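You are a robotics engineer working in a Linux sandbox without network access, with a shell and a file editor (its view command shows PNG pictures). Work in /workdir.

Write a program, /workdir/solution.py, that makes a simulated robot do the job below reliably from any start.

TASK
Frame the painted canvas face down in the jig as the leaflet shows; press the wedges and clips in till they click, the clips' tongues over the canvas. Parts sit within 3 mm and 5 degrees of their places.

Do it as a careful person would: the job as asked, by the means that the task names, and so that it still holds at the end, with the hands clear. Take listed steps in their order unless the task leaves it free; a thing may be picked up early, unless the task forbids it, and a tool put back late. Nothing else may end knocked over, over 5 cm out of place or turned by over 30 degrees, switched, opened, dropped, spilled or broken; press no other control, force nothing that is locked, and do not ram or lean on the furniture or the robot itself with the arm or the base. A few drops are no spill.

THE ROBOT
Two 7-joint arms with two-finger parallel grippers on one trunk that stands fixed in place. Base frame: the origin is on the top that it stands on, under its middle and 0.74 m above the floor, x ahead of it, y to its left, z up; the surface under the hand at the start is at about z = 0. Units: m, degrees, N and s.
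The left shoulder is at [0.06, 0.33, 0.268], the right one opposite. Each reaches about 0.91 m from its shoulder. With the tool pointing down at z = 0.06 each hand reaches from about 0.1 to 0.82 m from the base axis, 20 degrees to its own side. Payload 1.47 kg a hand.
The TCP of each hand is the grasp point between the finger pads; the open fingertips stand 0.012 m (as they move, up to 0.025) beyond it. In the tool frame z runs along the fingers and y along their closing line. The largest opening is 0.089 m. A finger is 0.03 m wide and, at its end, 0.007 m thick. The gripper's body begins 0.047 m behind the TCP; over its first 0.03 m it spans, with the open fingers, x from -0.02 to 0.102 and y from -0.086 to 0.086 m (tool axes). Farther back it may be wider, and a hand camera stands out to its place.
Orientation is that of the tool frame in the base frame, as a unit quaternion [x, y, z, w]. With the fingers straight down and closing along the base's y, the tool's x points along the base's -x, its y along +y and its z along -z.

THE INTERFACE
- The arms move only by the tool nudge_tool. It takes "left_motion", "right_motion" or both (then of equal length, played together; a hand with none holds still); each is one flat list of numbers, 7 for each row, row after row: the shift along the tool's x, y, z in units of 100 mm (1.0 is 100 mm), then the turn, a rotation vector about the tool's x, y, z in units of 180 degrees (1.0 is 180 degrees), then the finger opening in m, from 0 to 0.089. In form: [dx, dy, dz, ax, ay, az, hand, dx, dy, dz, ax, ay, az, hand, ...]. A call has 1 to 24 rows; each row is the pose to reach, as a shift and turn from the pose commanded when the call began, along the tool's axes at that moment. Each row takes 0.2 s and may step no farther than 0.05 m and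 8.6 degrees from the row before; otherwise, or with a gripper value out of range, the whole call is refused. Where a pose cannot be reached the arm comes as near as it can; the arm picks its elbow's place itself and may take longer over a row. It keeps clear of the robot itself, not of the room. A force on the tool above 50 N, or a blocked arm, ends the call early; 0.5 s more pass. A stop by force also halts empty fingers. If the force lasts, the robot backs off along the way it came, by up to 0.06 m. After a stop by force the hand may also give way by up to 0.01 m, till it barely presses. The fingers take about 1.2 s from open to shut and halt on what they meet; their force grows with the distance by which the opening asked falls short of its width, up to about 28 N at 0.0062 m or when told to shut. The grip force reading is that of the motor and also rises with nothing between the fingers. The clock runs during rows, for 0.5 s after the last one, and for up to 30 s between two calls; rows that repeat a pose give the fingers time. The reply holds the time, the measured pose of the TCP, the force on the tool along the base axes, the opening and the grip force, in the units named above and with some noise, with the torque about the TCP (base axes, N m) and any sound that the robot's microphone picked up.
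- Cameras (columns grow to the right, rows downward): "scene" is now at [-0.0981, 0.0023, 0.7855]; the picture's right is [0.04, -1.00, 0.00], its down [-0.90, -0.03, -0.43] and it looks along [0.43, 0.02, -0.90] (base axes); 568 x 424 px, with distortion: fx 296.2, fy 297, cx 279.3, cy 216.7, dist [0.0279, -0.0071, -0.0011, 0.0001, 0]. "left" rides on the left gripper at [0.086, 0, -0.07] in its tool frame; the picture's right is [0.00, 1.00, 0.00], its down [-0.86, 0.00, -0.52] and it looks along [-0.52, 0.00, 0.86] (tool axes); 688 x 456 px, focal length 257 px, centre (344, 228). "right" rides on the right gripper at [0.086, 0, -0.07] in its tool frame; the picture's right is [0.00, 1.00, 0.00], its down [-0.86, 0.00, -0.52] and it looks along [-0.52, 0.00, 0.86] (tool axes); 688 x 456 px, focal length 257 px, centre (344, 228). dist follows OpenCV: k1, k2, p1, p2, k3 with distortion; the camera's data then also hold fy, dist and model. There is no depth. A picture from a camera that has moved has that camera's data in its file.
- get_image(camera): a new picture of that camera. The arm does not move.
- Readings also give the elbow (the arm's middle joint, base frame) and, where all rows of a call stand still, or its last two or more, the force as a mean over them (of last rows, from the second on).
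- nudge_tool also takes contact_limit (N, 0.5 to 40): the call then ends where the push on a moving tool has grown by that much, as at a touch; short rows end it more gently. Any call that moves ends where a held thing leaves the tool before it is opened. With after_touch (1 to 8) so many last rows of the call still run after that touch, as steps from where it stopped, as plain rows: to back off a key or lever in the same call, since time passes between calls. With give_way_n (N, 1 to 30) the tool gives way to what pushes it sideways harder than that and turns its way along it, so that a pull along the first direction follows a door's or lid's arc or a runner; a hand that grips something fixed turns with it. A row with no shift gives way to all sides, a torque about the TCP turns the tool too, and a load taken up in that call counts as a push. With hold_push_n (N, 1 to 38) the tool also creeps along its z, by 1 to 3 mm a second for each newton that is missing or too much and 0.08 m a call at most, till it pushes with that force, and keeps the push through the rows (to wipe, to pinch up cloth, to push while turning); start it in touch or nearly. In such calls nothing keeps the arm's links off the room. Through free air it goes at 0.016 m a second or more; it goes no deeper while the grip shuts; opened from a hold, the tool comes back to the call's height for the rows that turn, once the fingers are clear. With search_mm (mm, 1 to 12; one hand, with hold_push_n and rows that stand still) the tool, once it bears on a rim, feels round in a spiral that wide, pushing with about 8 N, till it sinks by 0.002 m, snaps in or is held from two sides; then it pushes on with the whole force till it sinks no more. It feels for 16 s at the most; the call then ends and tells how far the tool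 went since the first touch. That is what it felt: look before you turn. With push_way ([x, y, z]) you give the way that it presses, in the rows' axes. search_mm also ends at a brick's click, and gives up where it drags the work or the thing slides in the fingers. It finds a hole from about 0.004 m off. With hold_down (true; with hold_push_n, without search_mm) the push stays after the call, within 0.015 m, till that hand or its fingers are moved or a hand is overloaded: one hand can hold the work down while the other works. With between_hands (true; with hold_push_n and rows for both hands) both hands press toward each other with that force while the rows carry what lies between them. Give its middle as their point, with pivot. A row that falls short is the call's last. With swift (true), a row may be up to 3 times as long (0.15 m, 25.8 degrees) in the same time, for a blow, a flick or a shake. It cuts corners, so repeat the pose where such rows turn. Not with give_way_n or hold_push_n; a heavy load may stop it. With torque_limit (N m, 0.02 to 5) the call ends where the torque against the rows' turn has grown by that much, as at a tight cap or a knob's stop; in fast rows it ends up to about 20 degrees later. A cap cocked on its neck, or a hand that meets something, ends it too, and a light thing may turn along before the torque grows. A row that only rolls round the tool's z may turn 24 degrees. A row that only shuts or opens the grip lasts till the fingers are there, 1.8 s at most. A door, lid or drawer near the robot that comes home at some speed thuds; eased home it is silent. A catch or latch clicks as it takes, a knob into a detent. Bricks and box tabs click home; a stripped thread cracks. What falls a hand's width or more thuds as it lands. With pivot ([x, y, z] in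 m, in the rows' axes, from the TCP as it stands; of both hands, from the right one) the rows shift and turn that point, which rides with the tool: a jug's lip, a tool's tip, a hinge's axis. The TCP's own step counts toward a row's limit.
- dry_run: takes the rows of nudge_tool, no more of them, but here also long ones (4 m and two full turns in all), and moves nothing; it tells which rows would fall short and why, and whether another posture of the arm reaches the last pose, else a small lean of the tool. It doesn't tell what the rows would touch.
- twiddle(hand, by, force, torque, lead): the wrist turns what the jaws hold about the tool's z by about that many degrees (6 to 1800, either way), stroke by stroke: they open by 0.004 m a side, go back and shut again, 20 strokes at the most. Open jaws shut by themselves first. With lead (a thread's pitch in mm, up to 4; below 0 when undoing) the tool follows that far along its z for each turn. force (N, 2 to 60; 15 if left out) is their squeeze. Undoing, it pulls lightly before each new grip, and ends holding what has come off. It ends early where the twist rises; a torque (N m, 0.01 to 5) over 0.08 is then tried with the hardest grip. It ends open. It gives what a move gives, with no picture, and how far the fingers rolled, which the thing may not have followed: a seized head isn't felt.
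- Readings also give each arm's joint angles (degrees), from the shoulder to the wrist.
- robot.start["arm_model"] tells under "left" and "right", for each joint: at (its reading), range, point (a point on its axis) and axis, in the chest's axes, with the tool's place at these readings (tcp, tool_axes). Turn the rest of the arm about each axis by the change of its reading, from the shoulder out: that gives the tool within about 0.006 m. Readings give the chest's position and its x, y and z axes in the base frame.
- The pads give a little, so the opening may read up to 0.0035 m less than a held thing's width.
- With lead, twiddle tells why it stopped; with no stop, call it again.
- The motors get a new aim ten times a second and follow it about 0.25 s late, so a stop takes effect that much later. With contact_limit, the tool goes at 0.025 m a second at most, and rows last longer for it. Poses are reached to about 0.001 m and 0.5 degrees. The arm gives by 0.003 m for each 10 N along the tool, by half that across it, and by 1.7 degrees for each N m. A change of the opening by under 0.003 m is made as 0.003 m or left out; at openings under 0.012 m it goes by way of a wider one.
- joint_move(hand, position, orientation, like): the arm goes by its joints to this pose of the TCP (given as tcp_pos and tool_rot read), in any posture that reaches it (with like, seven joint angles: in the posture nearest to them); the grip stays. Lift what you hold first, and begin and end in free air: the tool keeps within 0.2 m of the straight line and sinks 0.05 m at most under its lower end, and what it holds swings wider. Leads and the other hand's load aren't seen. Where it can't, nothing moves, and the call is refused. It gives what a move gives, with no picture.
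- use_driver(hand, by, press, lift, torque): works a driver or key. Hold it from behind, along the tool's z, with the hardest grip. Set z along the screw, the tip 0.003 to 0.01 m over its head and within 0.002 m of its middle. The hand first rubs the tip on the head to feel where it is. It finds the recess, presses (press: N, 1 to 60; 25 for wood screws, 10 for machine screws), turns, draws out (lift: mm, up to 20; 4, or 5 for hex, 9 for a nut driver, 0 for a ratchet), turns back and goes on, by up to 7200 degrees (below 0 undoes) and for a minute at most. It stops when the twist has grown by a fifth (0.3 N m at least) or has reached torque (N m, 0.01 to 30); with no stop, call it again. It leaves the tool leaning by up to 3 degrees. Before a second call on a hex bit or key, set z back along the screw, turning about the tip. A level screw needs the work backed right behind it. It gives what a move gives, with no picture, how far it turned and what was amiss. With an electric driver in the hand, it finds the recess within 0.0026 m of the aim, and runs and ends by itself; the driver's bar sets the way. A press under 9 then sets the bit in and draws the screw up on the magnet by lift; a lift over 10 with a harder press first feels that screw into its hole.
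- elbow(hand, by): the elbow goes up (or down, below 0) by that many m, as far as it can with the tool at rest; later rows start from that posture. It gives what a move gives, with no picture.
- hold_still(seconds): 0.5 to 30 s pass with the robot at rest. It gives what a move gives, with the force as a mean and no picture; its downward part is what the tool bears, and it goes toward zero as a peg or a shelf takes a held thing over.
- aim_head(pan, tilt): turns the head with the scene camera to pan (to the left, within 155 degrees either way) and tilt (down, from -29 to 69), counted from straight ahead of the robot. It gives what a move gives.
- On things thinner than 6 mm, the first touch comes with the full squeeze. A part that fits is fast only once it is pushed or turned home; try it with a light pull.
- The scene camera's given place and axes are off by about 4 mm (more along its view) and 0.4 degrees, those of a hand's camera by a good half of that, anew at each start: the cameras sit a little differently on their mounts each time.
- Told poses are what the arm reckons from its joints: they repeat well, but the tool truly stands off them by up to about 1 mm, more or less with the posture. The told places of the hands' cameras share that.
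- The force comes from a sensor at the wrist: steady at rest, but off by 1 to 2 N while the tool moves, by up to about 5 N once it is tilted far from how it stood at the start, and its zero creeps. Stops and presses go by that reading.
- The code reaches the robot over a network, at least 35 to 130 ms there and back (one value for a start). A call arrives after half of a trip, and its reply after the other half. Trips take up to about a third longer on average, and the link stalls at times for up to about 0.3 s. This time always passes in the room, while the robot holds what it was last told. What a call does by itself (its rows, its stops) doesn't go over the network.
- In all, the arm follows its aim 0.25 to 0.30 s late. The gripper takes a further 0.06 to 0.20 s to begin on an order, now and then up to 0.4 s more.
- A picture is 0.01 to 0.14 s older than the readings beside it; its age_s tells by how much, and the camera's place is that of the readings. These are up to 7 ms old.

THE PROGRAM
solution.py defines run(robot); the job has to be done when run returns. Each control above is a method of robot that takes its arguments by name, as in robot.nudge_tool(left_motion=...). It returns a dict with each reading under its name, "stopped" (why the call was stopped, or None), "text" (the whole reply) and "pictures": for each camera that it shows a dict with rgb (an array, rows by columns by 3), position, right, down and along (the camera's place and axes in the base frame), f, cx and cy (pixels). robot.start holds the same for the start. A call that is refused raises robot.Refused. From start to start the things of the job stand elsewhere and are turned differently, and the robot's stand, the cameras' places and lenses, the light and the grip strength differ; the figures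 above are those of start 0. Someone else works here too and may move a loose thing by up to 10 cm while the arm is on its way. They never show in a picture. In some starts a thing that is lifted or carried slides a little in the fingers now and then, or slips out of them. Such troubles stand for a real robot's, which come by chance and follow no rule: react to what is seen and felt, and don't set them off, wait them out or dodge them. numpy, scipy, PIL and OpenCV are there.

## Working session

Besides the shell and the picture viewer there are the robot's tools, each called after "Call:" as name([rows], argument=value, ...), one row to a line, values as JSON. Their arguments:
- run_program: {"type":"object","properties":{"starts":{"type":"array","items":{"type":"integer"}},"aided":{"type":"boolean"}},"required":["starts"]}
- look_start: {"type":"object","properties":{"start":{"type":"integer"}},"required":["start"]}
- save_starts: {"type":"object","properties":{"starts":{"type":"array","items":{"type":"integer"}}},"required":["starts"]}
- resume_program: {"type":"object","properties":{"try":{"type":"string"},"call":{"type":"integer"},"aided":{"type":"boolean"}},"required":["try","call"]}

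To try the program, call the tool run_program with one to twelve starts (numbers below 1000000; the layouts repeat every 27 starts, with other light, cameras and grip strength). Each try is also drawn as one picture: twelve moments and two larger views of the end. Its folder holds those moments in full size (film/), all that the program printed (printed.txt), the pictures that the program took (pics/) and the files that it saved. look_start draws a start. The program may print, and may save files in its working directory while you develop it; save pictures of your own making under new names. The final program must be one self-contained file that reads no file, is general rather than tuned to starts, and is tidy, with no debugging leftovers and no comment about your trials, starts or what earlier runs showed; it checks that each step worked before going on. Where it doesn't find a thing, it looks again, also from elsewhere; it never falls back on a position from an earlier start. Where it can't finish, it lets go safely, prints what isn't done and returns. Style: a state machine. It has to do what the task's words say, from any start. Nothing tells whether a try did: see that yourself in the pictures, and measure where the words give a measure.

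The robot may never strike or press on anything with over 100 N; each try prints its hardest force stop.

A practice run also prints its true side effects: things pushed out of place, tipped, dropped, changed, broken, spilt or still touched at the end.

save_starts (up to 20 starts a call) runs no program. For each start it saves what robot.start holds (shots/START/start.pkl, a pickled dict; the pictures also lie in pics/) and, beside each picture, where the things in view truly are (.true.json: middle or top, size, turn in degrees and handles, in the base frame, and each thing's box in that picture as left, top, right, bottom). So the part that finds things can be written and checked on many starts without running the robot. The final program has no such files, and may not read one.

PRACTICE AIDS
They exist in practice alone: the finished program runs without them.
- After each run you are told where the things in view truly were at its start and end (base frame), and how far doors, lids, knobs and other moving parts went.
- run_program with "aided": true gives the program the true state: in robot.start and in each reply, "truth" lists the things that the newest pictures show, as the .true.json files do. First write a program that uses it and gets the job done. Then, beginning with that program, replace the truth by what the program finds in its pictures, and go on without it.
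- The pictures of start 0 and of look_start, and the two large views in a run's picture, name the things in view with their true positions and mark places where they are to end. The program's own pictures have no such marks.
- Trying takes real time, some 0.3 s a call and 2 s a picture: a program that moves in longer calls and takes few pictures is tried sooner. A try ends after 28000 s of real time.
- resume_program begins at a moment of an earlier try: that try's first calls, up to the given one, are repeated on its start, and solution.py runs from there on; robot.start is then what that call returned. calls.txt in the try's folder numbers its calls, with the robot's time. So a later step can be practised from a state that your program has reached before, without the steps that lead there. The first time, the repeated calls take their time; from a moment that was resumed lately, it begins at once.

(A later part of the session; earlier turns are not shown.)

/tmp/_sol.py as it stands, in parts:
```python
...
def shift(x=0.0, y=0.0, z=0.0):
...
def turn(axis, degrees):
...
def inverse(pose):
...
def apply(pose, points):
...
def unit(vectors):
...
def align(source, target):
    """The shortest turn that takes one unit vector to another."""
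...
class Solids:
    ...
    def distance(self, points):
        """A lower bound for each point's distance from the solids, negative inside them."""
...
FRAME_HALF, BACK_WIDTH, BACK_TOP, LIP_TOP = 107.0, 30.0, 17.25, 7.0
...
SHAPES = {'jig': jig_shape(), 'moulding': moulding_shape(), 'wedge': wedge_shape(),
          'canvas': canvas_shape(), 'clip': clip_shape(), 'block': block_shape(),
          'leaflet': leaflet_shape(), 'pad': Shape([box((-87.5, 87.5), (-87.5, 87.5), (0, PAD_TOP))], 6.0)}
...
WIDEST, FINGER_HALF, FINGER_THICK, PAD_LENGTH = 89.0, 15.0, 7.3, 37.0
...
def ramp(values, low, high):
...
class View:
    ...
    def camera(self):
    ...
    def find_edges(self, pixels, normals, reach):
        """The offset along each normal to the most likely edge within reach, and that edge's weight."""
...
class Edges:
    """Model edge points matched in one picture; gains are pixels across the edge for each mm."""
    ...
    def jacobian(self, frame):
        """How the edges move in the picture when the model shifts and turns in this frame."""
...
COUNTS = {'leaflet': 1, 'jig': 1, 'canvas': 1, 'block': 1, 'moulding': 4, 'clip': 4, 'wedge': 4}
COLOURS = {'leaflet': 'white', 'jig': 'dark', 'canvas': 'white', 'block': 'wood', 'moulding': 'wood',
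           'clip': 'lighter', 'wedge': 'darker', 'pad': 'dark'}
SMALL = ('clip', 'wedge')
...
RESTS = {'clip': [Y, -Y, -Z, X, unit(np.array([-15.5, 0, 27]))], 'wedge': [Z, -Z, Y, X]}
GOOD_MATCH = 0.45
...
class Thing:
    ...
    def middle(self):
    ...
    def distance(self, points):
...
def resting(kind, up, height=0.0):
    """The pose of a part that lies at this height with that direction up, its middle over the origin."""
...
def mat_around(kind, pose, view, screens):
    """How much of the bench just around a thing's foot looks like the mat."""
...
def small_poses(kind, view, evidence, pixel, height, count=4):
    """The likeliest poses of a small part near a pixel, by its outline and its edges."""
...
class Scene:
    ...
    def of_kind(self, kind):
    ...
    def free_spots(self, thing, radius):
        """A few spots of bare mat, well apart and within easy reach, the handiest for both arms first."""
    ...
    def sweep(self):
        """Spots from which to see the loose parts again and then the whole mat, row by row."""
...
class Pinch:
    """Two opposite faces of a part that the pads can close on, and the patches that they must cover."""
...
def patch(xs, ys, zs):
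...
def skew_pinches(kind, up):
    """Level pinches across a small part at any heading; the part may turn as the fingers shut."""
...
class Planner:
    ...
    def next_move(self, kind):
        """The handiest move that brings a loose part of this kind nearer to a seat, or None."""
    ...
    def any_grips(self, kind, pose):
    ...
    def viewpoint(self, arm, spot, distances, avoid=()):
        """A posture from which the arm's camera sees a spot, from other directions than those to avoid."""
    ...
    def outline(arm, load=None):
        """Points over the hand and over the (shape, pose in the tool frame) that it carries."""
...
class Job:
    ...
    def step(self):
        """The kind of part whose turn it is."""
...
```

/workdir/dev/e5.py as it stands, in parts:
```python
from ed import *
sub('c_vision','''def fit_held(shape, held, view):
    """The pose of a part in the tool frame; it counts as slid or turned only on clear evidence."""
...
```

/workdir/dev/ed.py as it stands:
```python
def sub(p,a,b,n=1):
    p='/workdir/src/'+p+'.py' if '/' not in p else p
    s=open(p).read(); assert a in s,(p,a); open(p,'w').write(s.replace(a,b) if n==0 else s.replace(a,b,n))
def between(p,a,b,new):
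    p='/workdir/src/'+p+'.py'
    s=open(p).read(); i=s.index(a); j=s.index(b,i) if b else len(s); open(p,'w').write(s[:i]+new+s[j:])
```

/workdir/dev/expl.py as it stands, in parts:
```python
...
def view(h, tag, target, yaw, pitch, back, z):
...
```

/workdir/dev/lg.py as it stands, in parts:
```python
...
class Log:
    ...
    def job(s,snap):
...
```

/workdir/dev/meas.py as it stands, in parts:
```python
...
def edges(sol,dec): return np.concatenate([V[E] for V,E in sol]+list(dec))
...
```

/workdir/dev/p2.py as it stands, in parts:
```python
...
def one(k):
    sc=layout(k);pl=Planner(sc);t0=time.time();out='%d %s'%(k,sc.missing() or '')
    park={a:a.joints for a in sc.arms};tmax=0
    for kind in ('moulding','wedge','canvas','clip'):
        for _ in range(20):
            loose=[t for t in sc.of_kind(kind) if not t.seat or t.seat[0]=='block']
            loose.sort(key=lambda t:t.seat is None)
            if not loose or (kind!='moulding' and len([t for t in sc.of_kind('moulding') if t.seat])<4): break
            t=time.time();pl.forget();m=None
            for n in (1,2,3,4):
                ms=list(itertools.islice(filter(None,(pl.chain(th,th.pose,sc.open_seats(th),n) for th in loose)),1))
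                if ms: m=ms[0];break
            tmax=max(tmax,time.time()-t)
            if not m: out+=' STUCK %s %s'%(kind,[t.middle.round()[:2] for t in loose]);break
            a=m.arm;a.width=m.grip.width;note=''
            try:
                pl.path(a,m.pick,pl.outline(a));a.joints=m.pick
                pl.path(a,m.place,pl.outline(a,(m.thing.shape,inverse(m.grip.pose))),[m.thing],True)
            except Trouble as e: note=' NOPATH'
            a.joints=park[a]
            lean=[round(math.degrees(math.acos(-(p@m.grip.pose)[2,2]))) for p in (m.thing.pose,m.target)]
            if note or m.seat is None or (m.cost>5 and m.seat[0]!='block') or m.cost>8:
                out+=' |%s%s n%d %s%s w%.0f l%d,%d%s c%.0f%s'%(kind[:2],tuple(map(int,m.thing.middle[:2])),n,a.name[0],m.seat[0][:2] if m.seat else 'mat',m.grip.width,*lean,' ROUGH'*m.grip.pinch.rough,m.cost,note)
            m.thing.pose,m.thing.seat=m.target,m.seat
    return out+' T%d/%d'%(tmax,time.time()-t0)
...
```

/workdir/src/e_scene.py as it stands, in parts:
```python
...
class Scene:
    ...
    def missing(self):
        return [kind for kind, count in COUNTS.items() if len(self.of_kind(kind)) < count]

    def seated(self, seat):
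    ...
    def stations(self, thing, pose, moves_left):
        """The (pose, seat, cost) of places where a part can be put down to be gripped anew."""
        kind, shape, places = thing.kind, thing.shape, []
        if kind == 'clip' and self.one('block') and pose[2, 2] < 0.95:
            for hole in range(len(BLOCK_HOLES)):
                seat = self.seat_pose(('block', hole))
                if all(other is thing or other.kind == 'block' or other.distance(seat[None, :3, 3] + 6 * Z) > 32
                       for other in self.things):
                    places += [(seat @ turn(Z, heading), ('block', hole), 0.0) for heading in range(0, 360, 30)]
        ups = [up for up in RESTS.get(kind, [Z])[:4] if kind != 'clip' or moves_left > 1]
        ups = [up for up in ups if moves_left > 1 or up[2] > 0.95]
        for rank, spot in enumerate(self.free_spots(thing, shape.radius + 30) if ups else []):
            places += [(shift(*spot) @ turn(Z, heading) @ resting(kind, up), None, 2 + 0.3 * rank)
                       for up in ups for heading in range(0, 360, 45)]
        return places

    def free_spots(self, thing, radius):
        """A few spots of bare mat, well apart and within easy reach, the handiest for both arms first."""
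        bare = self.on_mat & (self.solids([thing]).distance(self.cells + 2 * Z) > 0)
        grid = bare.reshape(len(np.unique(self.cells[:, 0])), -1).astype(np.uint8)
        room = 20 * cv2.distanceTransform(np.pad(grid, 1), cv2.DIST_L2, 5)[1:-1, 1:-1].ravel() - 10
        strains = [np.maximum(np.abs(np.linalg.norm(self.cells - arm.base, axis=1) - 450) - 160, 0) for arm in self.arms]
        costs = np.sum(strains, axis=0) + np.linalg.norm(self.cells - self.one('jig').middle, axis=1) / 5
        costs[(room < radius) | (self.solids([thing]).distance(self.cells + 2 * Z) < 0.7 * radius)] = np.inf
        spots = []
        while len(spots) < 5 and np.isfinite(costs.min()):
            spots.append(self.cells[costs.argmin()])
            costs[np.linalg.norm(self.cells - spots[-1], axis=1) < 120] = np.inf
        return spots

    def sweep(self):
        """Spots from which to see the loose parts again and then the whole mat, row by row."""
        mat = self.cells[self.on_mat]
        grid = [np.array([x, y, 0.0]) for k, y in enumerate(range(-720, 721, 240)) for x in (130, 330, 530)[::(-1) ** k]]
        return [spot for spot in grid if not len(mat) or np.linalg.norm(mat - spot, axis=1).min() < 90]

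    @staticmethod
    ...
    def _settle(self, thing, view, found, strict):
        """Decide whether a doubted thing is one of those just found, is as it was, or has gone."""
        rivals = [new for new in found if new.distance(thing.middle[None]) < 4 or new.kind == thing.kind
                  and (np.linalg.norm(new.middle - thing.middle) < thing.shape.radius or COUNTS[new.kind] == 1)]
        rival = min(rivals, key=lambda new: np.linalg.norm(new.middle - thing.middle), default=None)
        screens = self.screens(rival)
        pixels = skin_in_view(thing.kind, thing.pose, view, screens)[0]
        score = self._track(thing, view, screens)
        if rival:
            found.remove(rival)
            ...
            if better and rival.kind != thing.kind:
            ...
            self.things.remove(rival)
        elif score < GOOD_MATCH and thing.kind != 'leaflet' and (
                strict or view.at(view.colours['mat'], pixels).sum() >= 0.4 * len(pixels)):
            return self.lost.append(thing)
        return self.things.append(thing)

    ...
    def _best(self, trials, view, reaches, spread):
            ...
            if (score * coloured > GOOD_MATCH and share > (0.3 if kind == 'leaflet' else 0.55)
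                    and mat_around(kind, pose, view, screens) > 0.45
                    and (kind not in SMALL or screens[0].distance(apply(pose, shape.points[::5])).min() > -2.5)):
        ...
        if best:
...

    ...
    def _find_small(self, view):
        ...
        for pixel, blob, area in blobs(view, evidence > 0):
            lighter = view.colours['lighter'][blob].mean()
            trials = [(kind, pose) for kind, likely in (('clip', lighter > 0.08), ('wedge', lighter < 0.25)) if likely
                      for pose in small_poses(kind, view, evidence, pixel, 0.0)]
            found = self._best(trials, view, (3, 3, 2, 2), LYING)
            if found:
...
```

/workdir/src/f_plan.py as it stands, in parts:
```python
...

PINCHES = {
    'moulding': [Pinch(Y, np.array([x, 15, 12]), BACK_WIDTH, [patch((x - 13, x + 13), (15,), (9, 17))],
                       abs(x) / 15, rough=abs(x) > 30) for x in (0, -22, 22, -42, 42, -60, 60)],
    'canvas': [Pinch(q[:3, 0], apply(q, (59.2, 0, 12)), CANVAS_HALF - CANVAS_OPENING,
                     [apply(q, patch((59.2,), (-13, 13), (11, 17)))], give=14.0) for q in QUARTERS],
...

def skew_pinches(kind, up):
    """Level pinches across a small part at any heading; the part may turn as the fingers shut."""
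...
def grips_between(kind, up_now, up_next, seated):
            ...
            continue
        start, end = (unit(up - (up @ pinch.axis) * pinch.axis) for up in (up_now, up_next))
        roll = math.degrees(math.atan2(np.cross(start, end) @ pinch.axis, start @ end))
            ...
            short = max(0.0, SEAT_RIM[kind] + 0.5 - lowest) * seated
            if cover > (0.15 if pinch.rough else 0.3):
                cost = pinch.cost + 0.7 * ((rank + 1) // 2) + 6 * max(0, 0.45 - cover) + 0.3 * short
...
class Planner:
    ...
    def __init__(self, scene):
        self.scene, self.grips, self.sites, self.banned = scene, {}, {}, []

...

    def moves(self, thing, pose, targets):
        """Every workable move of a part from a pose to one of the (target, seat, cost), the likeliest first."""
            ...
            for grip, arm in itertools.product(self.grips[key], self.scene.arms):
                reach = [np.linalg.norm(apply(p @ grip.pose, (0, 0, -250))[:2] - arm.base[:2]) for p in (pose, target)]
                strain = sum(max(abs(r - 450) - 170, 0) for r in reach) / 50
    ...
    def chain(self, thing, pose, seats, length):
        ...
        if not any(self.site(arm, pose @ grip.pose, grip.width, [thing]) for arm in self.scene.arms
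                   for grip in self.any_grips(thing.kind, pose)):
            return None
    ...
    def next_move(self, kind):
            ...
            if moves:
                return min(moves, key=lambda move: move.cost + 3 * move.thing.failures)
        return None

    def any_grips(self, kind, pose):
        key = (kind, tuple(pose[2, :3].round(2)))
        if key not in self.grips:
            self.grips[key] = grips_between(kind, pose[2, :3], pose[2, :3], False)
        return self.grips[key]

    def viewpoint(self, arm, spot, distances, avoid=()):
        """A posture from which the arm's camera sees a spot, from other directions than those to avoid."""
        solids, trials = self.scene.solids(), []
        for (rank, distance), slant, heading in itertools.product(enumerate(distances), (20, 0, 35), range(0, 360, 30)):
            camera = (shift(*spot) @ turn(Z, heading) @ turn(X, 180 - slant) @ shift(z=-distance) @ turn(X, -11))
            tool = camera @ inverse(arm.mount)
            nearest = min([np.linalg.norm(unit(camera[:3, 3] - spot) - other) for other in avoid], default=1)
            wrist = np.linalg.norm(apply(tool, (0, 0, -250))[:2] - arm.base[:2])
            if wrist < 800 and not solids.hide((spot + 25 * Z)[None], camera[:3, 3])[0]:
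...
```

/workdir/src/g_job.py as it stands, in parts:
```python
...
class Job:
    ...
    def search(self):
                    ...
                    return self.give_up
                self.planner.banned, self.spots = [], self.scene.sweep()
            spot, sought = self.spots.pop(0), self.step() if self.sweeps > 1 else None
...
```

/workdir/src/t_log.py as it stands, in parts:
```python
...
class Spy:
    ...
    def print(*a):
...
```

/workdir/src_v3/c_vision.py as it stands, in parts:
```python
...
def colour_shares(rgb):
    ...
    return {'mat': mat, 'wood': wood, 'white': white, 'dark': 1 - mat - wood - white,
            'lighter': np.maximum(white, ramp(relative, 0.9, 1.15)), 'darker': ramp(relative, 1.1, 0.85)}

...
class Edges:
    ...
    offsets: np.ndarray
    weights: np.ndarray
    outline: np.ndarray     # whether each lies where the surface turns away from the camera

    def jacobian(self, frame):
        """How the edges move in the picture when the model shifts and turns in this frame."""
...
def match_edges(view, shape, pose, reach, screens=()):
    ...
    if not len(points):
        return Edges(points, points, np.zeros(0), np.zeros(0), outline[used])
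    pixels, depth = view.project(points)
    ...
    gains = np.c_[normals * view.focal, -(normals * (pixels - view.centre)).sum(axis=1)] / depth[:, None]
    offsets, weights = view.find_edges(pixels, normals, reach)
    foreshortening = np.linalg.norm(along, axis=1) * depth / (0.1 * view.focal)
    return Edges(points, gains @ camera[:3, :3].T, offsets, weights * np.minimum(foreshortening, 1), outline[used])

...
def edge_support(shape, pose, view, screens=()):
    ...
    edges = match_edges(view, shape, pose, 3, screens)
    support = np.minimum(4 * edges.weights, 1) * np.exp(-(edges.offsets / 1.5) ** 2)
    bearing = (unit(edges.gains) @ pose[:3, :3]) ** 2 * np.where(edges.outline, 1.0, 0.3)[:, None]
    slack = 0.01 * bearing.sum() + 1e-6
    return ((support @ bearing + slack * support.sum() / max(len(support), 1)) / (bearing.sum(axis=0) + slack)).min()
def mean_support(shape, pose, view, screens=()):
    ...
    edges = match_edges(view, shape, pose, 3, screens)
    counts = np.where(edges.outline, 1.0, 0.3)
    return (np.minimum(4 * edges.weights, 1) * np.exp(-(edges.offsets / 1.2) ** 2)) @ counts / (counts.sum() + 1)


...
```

```bash
cd /workdir/dev; python3 - <<'P'
from ed import *
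between('c_vision','    weights: np.ndarray\n    outline','    def jacobian(','''    strengths: np.ndarray   # how clear an edge was found
    lengths: np.ndarray     # how little each bit of edge is foreshortened
    outline: np.ndarray     # whether each lies where the surface turns away from the camera

    @property
    def weights(self):
        return self.strengths * self.lengths

    @property
    def counts(self):
        """How much each point has to say on whether the model is there."""
        return self.lengths * np.where(self.outline, 1.0, 0.3)

    def support(self, tolerance):
        return np.minimum(4 * self.strengths, 1) * np.exp(-(self.offsets / tolerance) ** 2)

''')
sub('c_vision',"return Edges(points, points, np.zeros(0), np.zeros(0), outline[used])","return Edges(points, points, *np.zeros((4, 0)))")
sub('c_vision',"    offsets, weights = view.find_edges(pixels, normals, reach)\n    foreshortening = np.linalg.norm(along, axis=1) * depth / (0.1 * view.focal)\n    return Edges(points, gains @ camera[:3, :3].T, offsets, weights * np.minimum(foreshortening, 1), outline[used])",
"    lengths = np.minimum(np.linalg.norm(along, axis=1) * depth / (0.1 * view.focal), 1)\n    return Edges(points, gains @ camera[:3, :3].T, *view.find_edges(pixels, normals, reach), lengths, outline[used])")
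sub('c_vision',"""    support = np.minimum(4 * edges.weights, 1) * np.exp(-(edges.offsets / 1.5) ** 2)
    bearing = (unit(edges.gains) @ pose[:3, :3]) ** 2 * np.where(edges.outline, 1.0, 0.3)[:, None]
""","""    support, bearing = edges.support(1.5), (unit(edges.gains) @ pose[:3, :3]) ** 2 * edges.counts[:, None]
""")
sub('c_vision',"""    counts = np.where(edges.outline, 1.0, 0.3)
    return (np.minimum(4 * edges.weights, 1) * np.exp(-(edges.offsets / 1.2) ** 2)) @ counts / (counts.sum() + 1)
""","""    return edges.support(1.2) @ edges.counts / (edges.counts.sum() + 1)
""")
sub('c_vision',"'darker': ramp(relative, 1.1, 0.85)}","'darker': (1 - white) * ramp(relative, 1.45, 1.1)}")
sub('e_scene','''            lighter = view.colours['lighter'][blob].mean()
            trials = [(kind, pose) for kind, likely in (('clip', lighter > 0.08), ('wedge', lighter < 0.25)) if likely
                      for pose in small_poses(kind, view, evidence, pixel, 0.0)]
''','''            kinds = [kind for kind, least in (('clip', 0.08), ('wedge', 0.7))
                     if view.colours[COLOURS[kind]][blob].mean() > least]
            trials = [(kind, pose) for kind in kinds for pose in small_poses(kind, view, evidence, pixel, 0.0)]
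''')
sub('e_scene',"and mat_around(kind, pose, view, screens) > 0.45","and mat_around(kind, pose, view, screens) > (0.6 if kind in SMALL else 0.45)")
sub('e_scene','''        return [kind for kind, count in COUNTS.items() if len(self.of_kind(kind)) < count]
''','''        """The kinds of which too few have been found for certain."""
        sure = [thing.kind for thing in self.things if thing.kind not in SMALL or thing.seat or thing.merit > GOOD_MATCH]
        return [kind for kind, count in COUNTS.items() if sure.count(kind) < count]
''')
sub('e_scene','''        elif score < GOOD_MATCH and thing.kind != 'leaflet' and (
                strict or view.at''','''        elif score < GOOD_MATCH and thing.kind != 'leaflet' and (
                strict or thing.kind in SMALL and score < 0.25 and np.linalg.norm(thing.middle - view.eye) < 320
                or view.at''')
sub('e_scene','''        return [spot for spot in grid if not len(mat) or np.linalg.norm(mat - spot, axis=1).min() < 90]
''','''        return ([thing.middle * (1, 1, 0) for thing in self.of_kind(kind) if thing.loose]
                + [spot for spot in grid if not len(mat) or np.linalg.norm(mat - spot, axis=1).min() < 90])
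''')
sub('e_scene','''    def sweep(self):
        """Spots from which to see the loose parts again and then the whole mat, row by row."""''','''    def sweep(self, kind):
        """Spots from which to see the loose parts of a kind again and then the whole mat, row by row."""''')
sub('g_job','self.scene.sweep()','self.scene.sweep(self.step())')
# ---- rough moves as a last resort
between('e_scene',"        ups = [up for up in RESTS.get(kind, [Z])[:4] if kind","    def free_spots(",'''        ups = [up for up in RESTS.get(kind, [Z])[:4] if moves_left > 1 or up[2] > 0.95]
        return places + self.mat_places(thing, ups)

    def mat_places(self, thing, ups):
        """The (pose, seat, cost) of ways to lay a part on bare mat with one of these directions up."""
        return [(shift(*spot) @ turn(Z, heading) @ resting(thing.kind, up), None, 2 + 0.3 * rank)
                for rank, spot in enumerate(self.free_spots(thing, thing.shape.radius + 30) if ups else [])
                for up in ups for heading in range(0, 360, 45)]

''')
sub('e_scene',"kind, shape, places = thing.kind, thing.shape, []","kind, places = thing.kind, []")
between('f_plan',"def skew_pinches(","        start, end = (unit(up",'''def rough_pinches(kind, up):
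    """Pinches that serve only to move a part aside: near a moulding's ends, across a small part anyhow."""
    shape = SHAPES[kind]
    if kind == 'moulding':
        yield from (moulding_pinch(x, rough=True) for x in (0, -42, 42, -60, 60))
    for heading in range(0, 180, 20) if kind in SMALL else ():
        frame = align(Z, up) @ turn(Z, heading)
        corners, skin = apply(inverse(frame), shape.corners), apply(inverse(frame), shape.skin[::9])
        middle, (width, breadth, _) = (corners.min(axis=0) + corners.max(axis=0)) / 2, np.ptp(corners, axis=0)
        for side in (0, -1, 1):     # in the middle, or flush with one side so as to spare a neighbour there
            centre = middle + side * max(FINGER_HALF + 1 - breadth / 2, 5) * Y
            covered = apply(frame, skin[np.abs(skin[:, 1] - centre[1]) < FINGER_HALF - 1])
            yield Pinch(frame[:3, 0], apply(frame, centre), width, [covered], abs(side), width - 6, True)


def grips_between(kind, up_now, up_next, seated, rough):
    """The ways to hold a part that has one direction up when it is taken and another when it is put."""
    corners, grips = SHAPES[kind].corners, []
    for pinch in rough_pinches(kind, up_now) if rough else PINCHES[kind]:
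        if max(abs(pinch.axis @ up_now), abs(pinch.axis @ up_next)) > 0.4:
            continue
''')
between('f_plan',"PINCHES = {","    'canvas': [Pinch(",'''def moulding_pinch(x, rough=False):
    return Pinch(Y, np.array([x, 15, 12]), BACK_WIDTH, [patch((x - 13, x + 13), (15,), (9, 17))], abs(x) / 15, 0, rough)


PINCHES = {
    'moulding': [moulding_pinch(x) for x in (0, -22, 22)],
''')
sub('f_plan',"if cover > (0.15 if pinch.rough else 0.3):","if cover > (0.15 if rough else 0.3):")
between('f_plan',"    def moves(self","                reach = [",'''    def grips(self, kind, pose, target, seated=False, rough=False):
        key = (kind, tuple(pose[2, :3].round(2)), tuple(target[2, :3].round(2)), seated, rough)
        if key not in self.known_grips:
            self.known_grips[key] = grips_between(kind, pose[2, :3], target[2, :3], seated, rough)
        return self.known_grips[key]

    def moves(self, thing, pose, targets, rough=False):
        """Every workable move of a part from a pose to one of the (target, seat, cost), the likeliest first."""
        trials = []
        for target, seat, cost in targets:
            grips = self.grips(thing.kind, pose, target, seat is not None, rough)
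            for grip, arm in itertools.product(grips, self.scene.arms):
''')
sub('f_plan',"self.scene, self.grips, self.sites, self.banned = scene, {}, {}, []","""self.scene, self.known_grips, self.sites = scene, {}, {}
        self.banned = []        # the arms' names and tool poses at which something went wrong
        self.set_aside = []     # the parts that had to be moved aside""")
sub('f_plan',"for grip in self.any_grips(thing.kind, pose)):","for grip in self.grips(thing.kind, pose, pose)):")
between('f_plan',"                return min(moves, key=lambda move: move.cost + 3 * move.thing.failures)","    def viewpoint(",'''                return min(moves, key=lambda move: move.cost + 3 * move.thing.failures)
        hindering = [other for other in self.scene.things if other.loose and other.kind in PINCHES and other not in loose
                     and (other.perched or any(other.distance(thing.middle[None]) < 40 for thing in loose))]
        return next(filter(None, map(self.move_aside, loose + hindering)), None)

    def move_aside(self, thing):
        """A move to bare mat, by any grip at all, for a part that is hemmed in or is in the way."""
        if self.set_aside.count(thing) >= 3:
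            return None
        up = max(RESTS.get(thing.kind, [Z]), key=lambda up: up @ thing.pose[2, :3])
        places = self.scene.mat_places(thing, [up])[:24]
        moves = itertools.islice(self.moves(thing, thing.pose, places, thing.kind != 'canvas'), 40)
        move = min(moves, key=lambda move: move.cost, default=None)
        self.set_aside += [thing] * (move is not None)
        return move

''')
sub('g_job',"self.planner.banned, self.spots = [], ","self.planner.banned, self.planner.set_aside = [], []\n                self.spots = ")
P
python3 - <<'P'
s=open('/workdir/dev/p2.py').read()
a=s.index("            for n in (1,2,3,4):");b=s.index("            tmax=max")
s=s[:a]+"            m=pl.next_move(kind);n=0\n"+s[b:]
open('/workdir/dev/p2.py','w').write(s)
P
cat > t35.py <<'P'
from lg import *
L=Log('027_start19');j=L.job(L.D['states'][-1][2]);t=time.time();m=j.planner.next_move('clip');print(m.cost,m.grip.width,(m.thing.pose@m.grip.pose)[:3],time.time()-t)
P
python3 t35.py; timeout 500 python3 p2.py 4 9 15 19 23 24 17 18 | sed 's/ n0//g'
```

```text
4  |we(85, 35) lmat w12 l15,15 c6 STUCK wedge [array([126., 263.])] T14/74
9  |we(217, 273) rwe w22 l35,35 c10 |we(65, -63) rmat w21 l15,15 ROUGH c4 |cl(90, 67) rmat w36 l15,15 c13 |cl(82, 182) lmat w23 l25,25 ROUGH c6 T20/103
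15 ['clip'] |we(81, 101) lmat w12 l15,15 c10 |we(340, -20) lwe w22 l25,25 c6 |cl(162, 59) lmat w36 l0,0 c9 |cl(284, -49) lmat w21 l0,0 ROUGH c2 |cl(300, 0) lmat w36 l0,0 c9 |cl(90, 163) rmat w30 l15,15 ROUGH c5 T10/82
19 ['clip'] |mo(88, -211) rmat w30 l35,35 ROUGH c14 NOPATH |we(78, 67) rmat w12 l15,15 c8 |cl(412, 369) lbl w36 l20,70 c9 |cl(250, 302) rmat w36 l15,15 c10 |cl(25, 170) lmat w30 l25,25 ROUGH c6 NOPATH T16/116
23  STUCK wedge [array([163., 351.])] |cl(616, 238) lmat w36 l0,0 c10 |cl(96, 130) rmat w30 l0,0 ROUGH c4 |cl(120, -40) rmat w36 l0,0 c13 T6/72
24  |we(67, 88) lwe w22 l50,50 c7 |cl(593, 172) lmat w36 l15,15 c11 |cl(60, 162) lmat w36 l50,50 c15 T7/75
17  |we(68, 128) lwe w22 l15,15 c6 |cl(91, 225) rbl w36 l27,63 c8 |cl(465, 24) rmat w36 l0,0 c12 |cl(259, 259) rmat w36 l0,0 c12 T8/63
18  |cl(133, 232) rmat w21 l35,35 ROUGH c7 T4/25Traceback (most recent call last):
  File "/workdir/dev/t35.py", line 2, in <module>
    L=Log('027_start19');j=L.job(L.D['states'][-1][2]);t=time.time();m=j.planner.next_move('clip');print(m.cost,m.grip.width,(m.thing.pose@m.grip.pose)[:3],time.time()-t)
                                                                                                         ^^^^^^
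AttributeError: 'NoneType' object has no attribute 'cost'
```

```bash
cd /workdir/dev; timeout 570 python3 bench.py 3 '027*'
```

```text
clip 0 {'ok': 15, 'wrong': 0, 'miss': 0, 'extra': 0} ok scores [73.5 77.1 78.6] extra []
clip 200 {'ok': 33, 'wrong': 1, 'miss': 0, 'extra': 0} ok scores [55.6 62.2 69.1] extra []
clip 350 {'ok': 48, 'wrong': 3, 'miss': 0, 'extra': 2} ok scores [53.8 62.5 71.6] extra [59.1 57.3]
wedge 0 {'ok': 15, 'wrong': 0, 'miss': 0, 'extra': 0} ok scores [70.1 76.9 78.2] extra []
wedge 200 {'ok': 10, 'wrong': 3, 'miss': 0, 'extra': 1} ok scores [63.6 66.4 69.7] extra [53.1]
wedge 350 {'ok': 40, 'wrong': 4, 'miss': 0, 'extra': 0} ok scores [57.9 65.7 70.1] extra []
time 0.886481443132673
```

```bash
cd /workdir; ls; ls src dev; wc -l src/*.py; cat src/f_plan.py
```

```text
dev
pics
runs
shots
solution.py
src
src_v1
src_v2
src_v3
start0
dev:
S.py
base0.py
bench.pkl
bench.py
build.py
cal1.pkl
cal2.pkl
e1.py
e2.py
e3.py
e4.py
e5.py
e6.py
ed.py
expl.py
kin0.py
lg.py
m2.py
m3.py
m_all.py
m_def.py
m_jig.py
m_o.py
meas.py
p1.py
p2.py
t1.py
t10.py
t11.py
t12.py
t13.py
t14.py
t15.py
t16.py
t17.py
t18.py
t19.py
t2.py
t20.py
t21.py
t22.py
t23.py
t24.py
t3.py
t30.py
t31.py
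t32.py
t33.py
t34.py
t35.py
t36.py
t37.py
t4.py
t5.py
t6.py
t7.py
t8.py
t9.py
tl.sh
tr.py
ts.sh
vw.py

src:
a_geom.py
b_shapes.py
c_vision.py
d_arm.py
e_scene.py
f_plan.py
g_job.py
h_run.py
t_log.py
t_survey.py
t_x.py
t_y.py
   211 src/a_geom.py
   135 src/b_shapes.py
   285 src/c_vision.py
   156 src/d_arm.py
   488 src/e_scene.py
   343 src/f_plan.py
   470 src/g_job.py
     5 src/h_run.py
    87 src/t_log.py
    37 src/t_survey.py
     1 src/t_x.py
    34 src/t_y.py
  2252 total
# ------------------------------------------------------------------ planning

HOVER = 48.0            # how far above a grip or a seat the hand stops to look
ELBOW_ROOM = 9.0        # how much wider than a part the fingers open around it
TRAVEL_MARGIN = 9.0
GAPING_HAND = hand_points(WIDEST, 8)    # the robot keeps this clear of itself, whatever the opening
LEANS = (0, 15, -15, 25, -25, 35, -35, 50, -50)
ROLL_LEANS = (20, 13, 27, 34, 45, 56, 63, 70)


@dataclass(eq=False)
class Pinch:
    """Two opposite faces of a part that the pads can close on, and the patches that they must cover."""
    axis: np.ndarray
    centre: np.ndarray
    width: float
    patches: list
    cost: float = 0.0
    give: float = 0.0       # by how much the part may squash or turn narrower between the pads
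    rough: bool = False     # whether it serves only to move the part to another spot of the mat


def patch(xs, ys, zs):
    return box(*[np.linspace(values[0], values[-1], 12 if len(values) > 1 else 1) for values in (xs, ys, zs)])


def moulding_pinch(x, rough=False):
    return Pinch(Y, np.array([x, 15, 12]), BACK_WIDTH, [patch((x - 13, x + 13), (15,), (9, 17))], abs(x) / 15, 0, rough)


PINCHES = {
    'moulding': [moulding_pinch(x) for x in (0, -22, 22)],
    'canvas': [Pinch(q[:3, 0], apply(q, (59.2, 0, 12)), CANVAS_HALF - CANVAS_OPENING,
                     [apply(q, patch((59.2,), (-13, 13), (11, 17)))], give=14.0) for q in QUARTERS],
    'wedge': [Pinch(Y, 7.5 * Z, 11.6, [patch((x,), (0,), (0, 15)) for x in (-10.8, 10.8)]),
              Pinch(X, 7.5 * Z, 21.7, [patch((0,), (-5.8, 5.8), (0, 15))], 1.0)],
    'clip': [Pinch(Y, 6 * Z, 16.0, [patch((-8, 8), (0,), (0, 12))]),
             Pinch(X, np.array([10, 0, 7]), 36.0, [patch((10,), (-8, 8), zs) for zs in ((0, 12), (7.5, 10.4))], 0.5)],
}
# In a part's own frame: the height of whatever surrounds it in its seat, and how low fingers may go.
SEAT_RIM = {'moulding': LIP_TOP, 'canvas': BACK_TOP - LIP_TOP, 'wedge': BACK_TOP - POCKET_FLOOR, 'clip': 0.0}
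SEAT_FLOORS = {'moulding': (8.4,), 'canvas': (11.0,), 'wedge': (8.0, 5.5), 'clip': (1.2, -3.0)}


@dataclass(eq=False)
class Grip:
    """The tool's pose in a part's frame while it holds the part."""
    pose: np.ndarray
    pinch: Pinch
    short: float        # how far above its seat the part is when the fingertips reach the seat's rim
    cost: float

    @property
    def width(self):
        return self.pinch.width


@dataclass(eq=False)
class Move:
    """One pick and place: where the part goes, and the arm's postures above both ends."""
    thing: Thing
    arm: Arm
    grip: Grip
    target: np.ndarray
    seat: tuple
    pick: np.ndarray
    place: np.ndarray
    cost: float


def pad_place(pinch, rotation, floors):
    """Where the TCP goes so that the pads cover most of a pinch but keep above each (up, height)."""
    across, along, tip = rotation[:, 0], rotation[:, 2], tip_reach(pinch.width)
    offsets = box(np.arange(-16, 16.1, 0.5), np.arange(-8, 14, 0.25))
    tips = pinch.centre + offsets @ np.array([across, along])
    cover = np.ones(len(tips))
    for points in pinch.patches:
        local = (points - pinch.centre) @ np.c_[across, along]
        inside = (np.abs(local[:, 0] - offsets[:, :1]) < FINGER_HALF - 1) & (local[:, 1] < offsets[:, 1:] - 0.5)
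        cover = np.minimum(cover, inside.mean(axis=1))
    for up, height in floors:
        cover[tips @ up - FINGER_HALF * abs(across @ up) < height] = 0
    best = np.argmax(cover - 0.002 * np.abs(offsets[:, 0]) + 0.002 * np.minimum(offsets[:, 1], 8))
    return tips[best] - tip * along, cover[best]


def rough_pinches(kind, up):
    """Pinches that serve only to move a part aside: near a moulding's ends, across a small part anyhow."""
    shape = SHAPES[kind]
    if kind == 'moulding':
        yield from (moulding_pinch(x, rough=True) for x in (0, -42, 42, -60, 60))
    for heading in range(0, 180, 20) if kind in SMALL else ():
        frame = align(Z, up) @ turn(Z, heading)
        corners, skin = apply(inverse(frame), shape.corners), apply(inverse(frame), shape.skin[::9])
        middle, (width, breadth, _) = (corners.min(axis=0) + corners.max(axis=0)) / 2, np.ptp(corners, axis=0)
        for side in (0, -1, 1):     # in the middle, or flush with one side so as to spare a neighbour there
            centre = middle + side * max(FINGER_HALF + 1 - breadth / 2, 5) * Y
            covered = apply(frame, skin[np.abs(skin[:, 1] - centre[1]) < FINGER_HALF - 1])
            yield Pinch(frame[:3, 0], apply(frame, centre), width, [covered], abs(side), width - 6, True)


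def grips_between(kind, up_now, up_next, seated, rough):
    """The ways to hold a part that has one direction up when it is taken and another when it is put."""
    corners, grips = SHAPES[kind].corners, []
    for pinch in rough_pinches(kind, up_now) if rough else PINCHES[kind]:
        if max(abs(pinch.axis @ up_now), abs(pinch.axis @ up_next)) > 0.4:
            continue
        start, end = (unit(up - (up @ pinch.axis) * pinch.axis) for up in (up_now, up_next))
        roll = math.degrees(math.atan2(np.cross(start, end) @ pinch.axis, start @ end))
        if abs(roll) > 100:
            continue
        leans = [roll / 2 + lean for lean in LEANS] if abs(roll) < 50 else np.sign(roll) * np.array(ROLL_LEANS)
        for (rank, lean), floor in itertools.product(enumerate(leans), SEAT_FLOORS[kind] if seated else [None]):
            along = -apply(turn(pinch.axis, lean), start)
            rotation = np.c_[np.cross(pinch.axis, along), pinch.axis, along]
            floors = [(up, (corners @ up).min() + 1.2) for up in (start, end) if kind != 'clip' or up[2] < 0.95]
            if kind == 'moulding' or kind == 'clip' and start[2] > 0.95:
                floors.append((Z, SEAT_FLOORS[kind][0]))
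            position, cover = pad_place(pinch, rotation, floors + [(Z, floor)] * seated)
            lowest = position[2] + tip_reach(pinch.width) * along[2] - FINGER_HALF * abs(rotation[2, 0])
            short = max(0.0, SEAT_RIM[kind] + 0.5 - lowest) * seated
            if cover > (0.15 if rough else 0.3):
                cost = pinch.cost + 0.7 * ((rank + 1) // 2) + 6 * max(0, 0.45 - cover) + 0.3 * short
                grips += [Grip(make_pose(rotation, position) @ half, pinch, short, cost) for half in QUARTERS[::2]]
    return grips


class Planner:
    """Finds grips, postures and paths that keep the arms and their loads clear of everything."""

    def __init__(self, scene):
        self.scene, self.known_grips, self.sites = scene, {}, {}
        self.banned = []        # the arms' names and tool poses at which something went wrong
        self.set_aside = []     # the parts that had to be moved aside

    def link_room(self, arm, balls, solids, parked):
        """How far the links keep from the bench, the things, the other arm and their own shoulder."""
        other = next(each for each in self.scene.arms if each is not arm)
        links = balls[:, 3:len(LINK_RADII)]
        room = (np.minimum(solids.distance(links), links[..., 2]) - LINK_RADII[3:]).min(axis=1)
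        others = other.balls((other.home if parked else other.joints)[None])[1][0]
        between = np.linalg.norm(balls[:, 1:, None] - others, axis=3) - ARM_GAPS[1:]
        own = np.linalg.norm(balls[:, 8:, None] - balls[:, None, :2], axis=3) - OWN_GAPS
        return np.min([room, between.min(axis=(1, 2)), own.min(axis=(1, 2))], axis=0)

    def site(self, arm, tool, width, without=(), hover=HOVER):
        """The cost and posture for coming straight down to a tool pose, or None where the arm can't."""
        key = (arm.name, tool.round(2).tobytes(), width, tuple(without), hover)
        if key not in self.sites:
            self.sites[key] = self._site(arm, tool, width, without, hover)
        return self.sites[key]

    def _site(self, arm, tool, width, without, hover):
        if np.linalg.norm(tool[:2, 3] - arm.base[:2]) > 900 or any(
                name == arm.name and max(apart(tool, pose)) < 8 for name, pose in self.banned):
            return None
        points = apply(tool, np.concatenate([hand_points(width + gap, 3.5) for gap in {0, ELBOW_ROOM * (width > 0)}]))
        points = points + np.array([0, 10, hover])[:, None, None] * Z
        near = [thing for thing in self.scene.things if thing not in without
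                and np.linalg.norm(thing.middle - tool[:3, 3]) < thing.shape.radius + 230]
        firm = [thing for thing in near if thing.seat or thing.kind == 'jig' or self.scene.carries(thing, tool)]
        if points[..., 2].min() < 0.5 or any(thing.distance(points) < 0.2 for thing in firm):
            return None
        gaping = apply(tool, GAPING_HAND) + np.array([0, hover])[:, None, None] * Z
        room = min([self.scene.fixed.distance(gaping).min() - 3]
                   + [thing.distance(points) - 4 * (thing.kind == 'leaflet') for thing in near if thing not in firm])
        low = arm.postures(tool) if room > 1.5 else []
        if not len(low):
            return None
        high, reached = arm.solve(shift(z=hover) @ tool, low)
        solids = self.scene.solids(without)
        links = np.minimum(*(self.link_room(arm, arm.balls(joints)[1], solids, True) for joints in (low, high)))
        costs = (np.abs(low[:, 2]) + 0.15 * np.maximum(12 - links, 0) + 0.35 * max(7 - room, 0)
                 + 3 * np.maximum(np.abs(low[:, 3] - 2.0) - 0.85, 0) + 3 * np.maximum(np.abs(low[:, 6]) - 2.7, 0))
        costs[~(reached & arm.comfortable(high) & (links > 0))] = np.inf
        return (costs.min(), high[costs.argmin()]) if np.isfinite(costs.min()) else None

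    def forget(self):
        self.sites = {}

    def grips(self, kind, pose, target, seated=False, rough=False):
        key = (kind, tuple(pose[2, :3].round(2)), tuple(target[2, :3].round(2)), seated, rough)
        if key not in self.known_grips:
            self.known_grips[key] = grips_between(kind, pose[2, :3], target[2, :3], seated, rough)
        return self.known_grips[key]

    def moves(self, thing, pose, targets, rough=False):
        """Every workable move of a part from a pose to one of the (target, seat, cost), the likeliest first."""
        trials = []
        for target, seat, cost in targets:
            grips = self.grips(thing.kind, pose, target, seat is not None, rough)
            for grip, arm in itertools.product(grips, self.scene.arms):
                reach = [np.linalg.norm(apply(p @ grip.pose, (0, 0, -250))[:2] - arm.base[:2]) for p in (pose, target)]
                strain = sum(max(abs(r - 450) - 170, 0) for r in reach) / 50
                low_camera = sum(max(-(p @ grip.pose)[2, 0], 0) for p in (pose, target))
                if max(reach) < 800:
                    trials.append((cost + grip.cost + 2 * low_camera, strain, arm, grip, target, seat))
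        for cost, _, arm, grip, target, seat in sorted(trials, key=lambda trial: trial[0] + trial[1]):
            pick = self.site(arm, pose @ grip.pose, grip.width, [thing])
            place = pick and self.site(arm, shift(z=grip.short) @ target @ grip.pose, grip.width, [thing])
            if place:
                travel = np.abs(pick[1] - place[1]).max() / 8
                yield Move(thing, arm, grip, target, seat, pick[1], place[1], cost + pick[0] + place[0] + travel)

    def chain(self, thing, pose, seats, length):
        """The first of so many moves that bring a part from a pose into one of the seats, and their cost."""
        if length == 1:
            moves = itertools.islice(self.moves(thing, pose, seats), 12)
            return min(moves, key=lambda move: move.cost, default=None)
        if not any(self.site(arm, pose @ grip.pose, grip.width, [thing]) for arm in self.scene.arms
                   for grip in self.grips(thing.kind, pose, pose)):
            return None
        found, tried = [], []
        for move in self.moves(thing, pose, self.scene.stations(thing, pose, length - 1)):
            if any(move.target is target for target in tried):
                continue
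            tried.append(move.target)
            rest = self.chain(thing, move.target, seats, length - 1)
            if rest:
                move.cost += rest.cost + 1
                found.append(move)
            if len(found) >= (4 if length == 2 else 1) or len(tried) >= (30 if length == 2 else 8):
                break
        return min(found, key=lambda move: move.cost, default=None)

    def next_move(self, kind):
        """The handiest move that brings a loose part of this kind nearer to a seat, or None."""
        loose = sorted((thing for thing in self.scene.of_kind(kind) if thing.loose),
                       key=lambda thing: (thing.seat is None, thing.failures, -thing.score))
        for length in range(1, 5):
            moves = (self.chain(thing, thing.pose, self.scene.open_seats(thing), length) for thing in loose)
            moves = list(itertools.islice(filter(None, moves), 4 if length == 1 else 2))
            if moves:
                return min(moves, key=lambda move: move.cost + 3 * move.thing.failures)
        hindering = [other for other in self.scene.things if other.loose and other.kind in PINCHES and other not in loose
                     and (other.perched or any(other.distance(thing.middle[None]) < 40 for thing in loose))]
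        return next(filter(None, map(self.move_aside, loose + hindering)), None)

    def move_aside(self, thing):
        """A move to bare mat, by any grip at all, for a part that is hemmed in or is in the way."""
        if self.set_aside.count(thing) >= 3:
            return None
        up = max(RESTS.get(thing.kind, [Z]), key=lambda up: up @ thing.pose[2, :3])
        places = self.scene.mat_places(thing, [up])[:24]
        moves = itertools.islice(self.moves(thing, thing.pose, places, thing.kind != 'canvas'), 40)
        move = min(moves, key=lambda move: move.cost, default=None)
        self.set_aside += [thing] * (move is not None)
        return move

    def viewpoint(self, arm, spot, distances, avoid=()):
        """A posture from which the arm's camera sees a spot, from other directions than those to avoid."""
        solids, trials = self.scene.solids(), []
        for (rank, distance), slant, heading in itertools.product(enumerate(distances), (20, 0, 35), range(0, 360, 30)):
            camera = (shift(*spot) @ turn(Z, heading) @ turn(X, 180 - slant) @ shift(z=-distance) @ turn(X, -11))
            tool = camera @ inverse(arm.mount)
            nearest = min([np.linalg.norm(unit(camera[:3, 3] - spot) - other) for other in avoid], default=1)
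            wrist = np.linalg.norm(apply(tool, (0, 0, -250))[:2] - arm.base[:2])
            if wrist < 800 and not solids.hide((spot + 25 * Z)[None], camera[:3, 3])[0]:
                trials.append((rank + abs(slant - 20) / 25 + apart(tool, arm.pose)[1] / 150
                               + max(abs(wrist - 450) - 170, 0) / 60 + 4 * max(1 - 2 * nearest, 0), tool))
        for _, tool in sorted(trials, key=lambda trial: trial[0])[:70]:
            site = self._site(arm, tool, arm.asked, (), 0.0)
            if site and site[0] < 2.2 and self.room(arm, site[1][None], self.outline(arm), solids)[0] > TRAVEL_MARGIN:
                return site[1], tool
        return None

    @staticmethod
    def outline(arm, load=None):
        """Points over the hand and over the (shape, pose in the tool frame) that it carries."""
        points = [hand_points(max(arm.width, 0), 8)]
        if load:
            points += [apply(load[1], each[::len(each) // 150 + 1]) for each in (load[0].points, load[0].skin)]
        return np.concatenate(points)

    def room(self, arm, joints, outline, solids):
        poses, balls = arm.balls(joints)
        points = apply_many(poses, outline)
        return np.minimum(np.minimum(solids.distance(points), points[..., 2]).min(axis=1),
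                          self.link_room(arm, balls, solids, False) + TRAVEL_MARGIN)

    def path(self, arm, goal, outline, without=(), low=False):
        """Postures that lead to the goal, each reached from the last by turning all joints evenly."""
        shares = np.linspace(0, 1, 5)[:, None]
        seeds = arm.joints + shares * (goal - arm.joints)
        poses = arm.forward(seeds)[0]
        poses[:, 2, 3] = poses[0, 2, 3] + shares[:, 0] * (poses[-1, 2, 3] - poses[0, 2, 3])
        detours = [shift(x, 0, z) for x in (0, -70, -150, 70, 150) for z in (0, 30, 90, 200, 330)]
        vias, reached = arm.solve(np.concatenate([d @ poses for d in detours]), np.tile(seeds, (len(detours), 1)))
        nodes = np.r_[[arm.joints, goal], vias[reached & arm.comfortable(vias)]]
        solids = self.scene.obstacles(without)
        for margin in (TRAVEL_MARGIN, TRAVEL_MARGIN / 3):
            route = self._route(arm, nodes, lambda joints: self.room(arm, joints, outline, solids), margin, low)
            if route:
                return nodes[route]
        raise Trouble(f'no clear path for the {arm.name} arm')

    @staticmethod
    def _route(arm, nodes, room, margin, low):
        """The shortest way from the first posture to the second by way of the others, or None."""
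        places, rooms = arm.forward(nodes)[0][:, :3, 3], {}
        level = max(places[0, 2], places[1, 2])

        def room_at(node):
            if node not in rooms:
                rooms[node] = room(nodes[[node]])[0]
            return rooms[node]

        def length(a, b):
            return (np.abs(nodes[a] - nodes[b]).max() + np.linalg.norm(places[a] - places[b]) / 400 + 0.5
                    + max(places[b, 2] - level, 0) / (25 if low else 300))

        def is_free(a, b):
            if b > 1 and room_at(b) < margin:
                return False
            count = int(np.abs(nodes[a] - nodes[b]).max() / 0.1 + np.linalg.norm(places[a] - places[b]) / 25) + 3
            shares = np.linspace(0, 1, count)[:, None]
            joints = nodes[a] + shares * (nodes[b] - nodes[a])
            way = arm.forward(joints)[0][:, :3, 3]
            stray = way - places[a] - shares * (places[b] - places[a])
            if (np.linalg.norm(stray, axis=1).max() > 140 or way[:, 2].min() < way[[0, -1], 2].min() - 30
                    or low and stray[:, 2].max() > 25):
                return False
            # Next to an end that is itself in a tight place, less room will do.
            needs = [room_at(end) - 1 + np.linalg.norm(way - places[end], axis=1) / 8 for end in (a, b)]
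            return (room(joints) > np.minimum(margin, np.min(needs, axis=0))).all()

        queue, came_from, checks = [(0.0, 0.0, 0, 0)], {}, 0
        while queue and checks < 1500:
            _, cost, node, before = heapq.heappop(queue)
            checks += node not in came_from
            if node in came_from or node and not is_free(before, node):
                continue
            came_from[node] = before
            if node == 1:
                route = [1]
                while came_from[route[-1]]:
                    route.append(came_from[route[-1]])
                return route[::-1]
            for other in set(range(1, len(nodes))) - set(came_from):
                total = cost + length(node, other)
                heapq.heappush(queue, (total + (length(other, 1) if other > 1 else 0), total, other, node))
        return None
```

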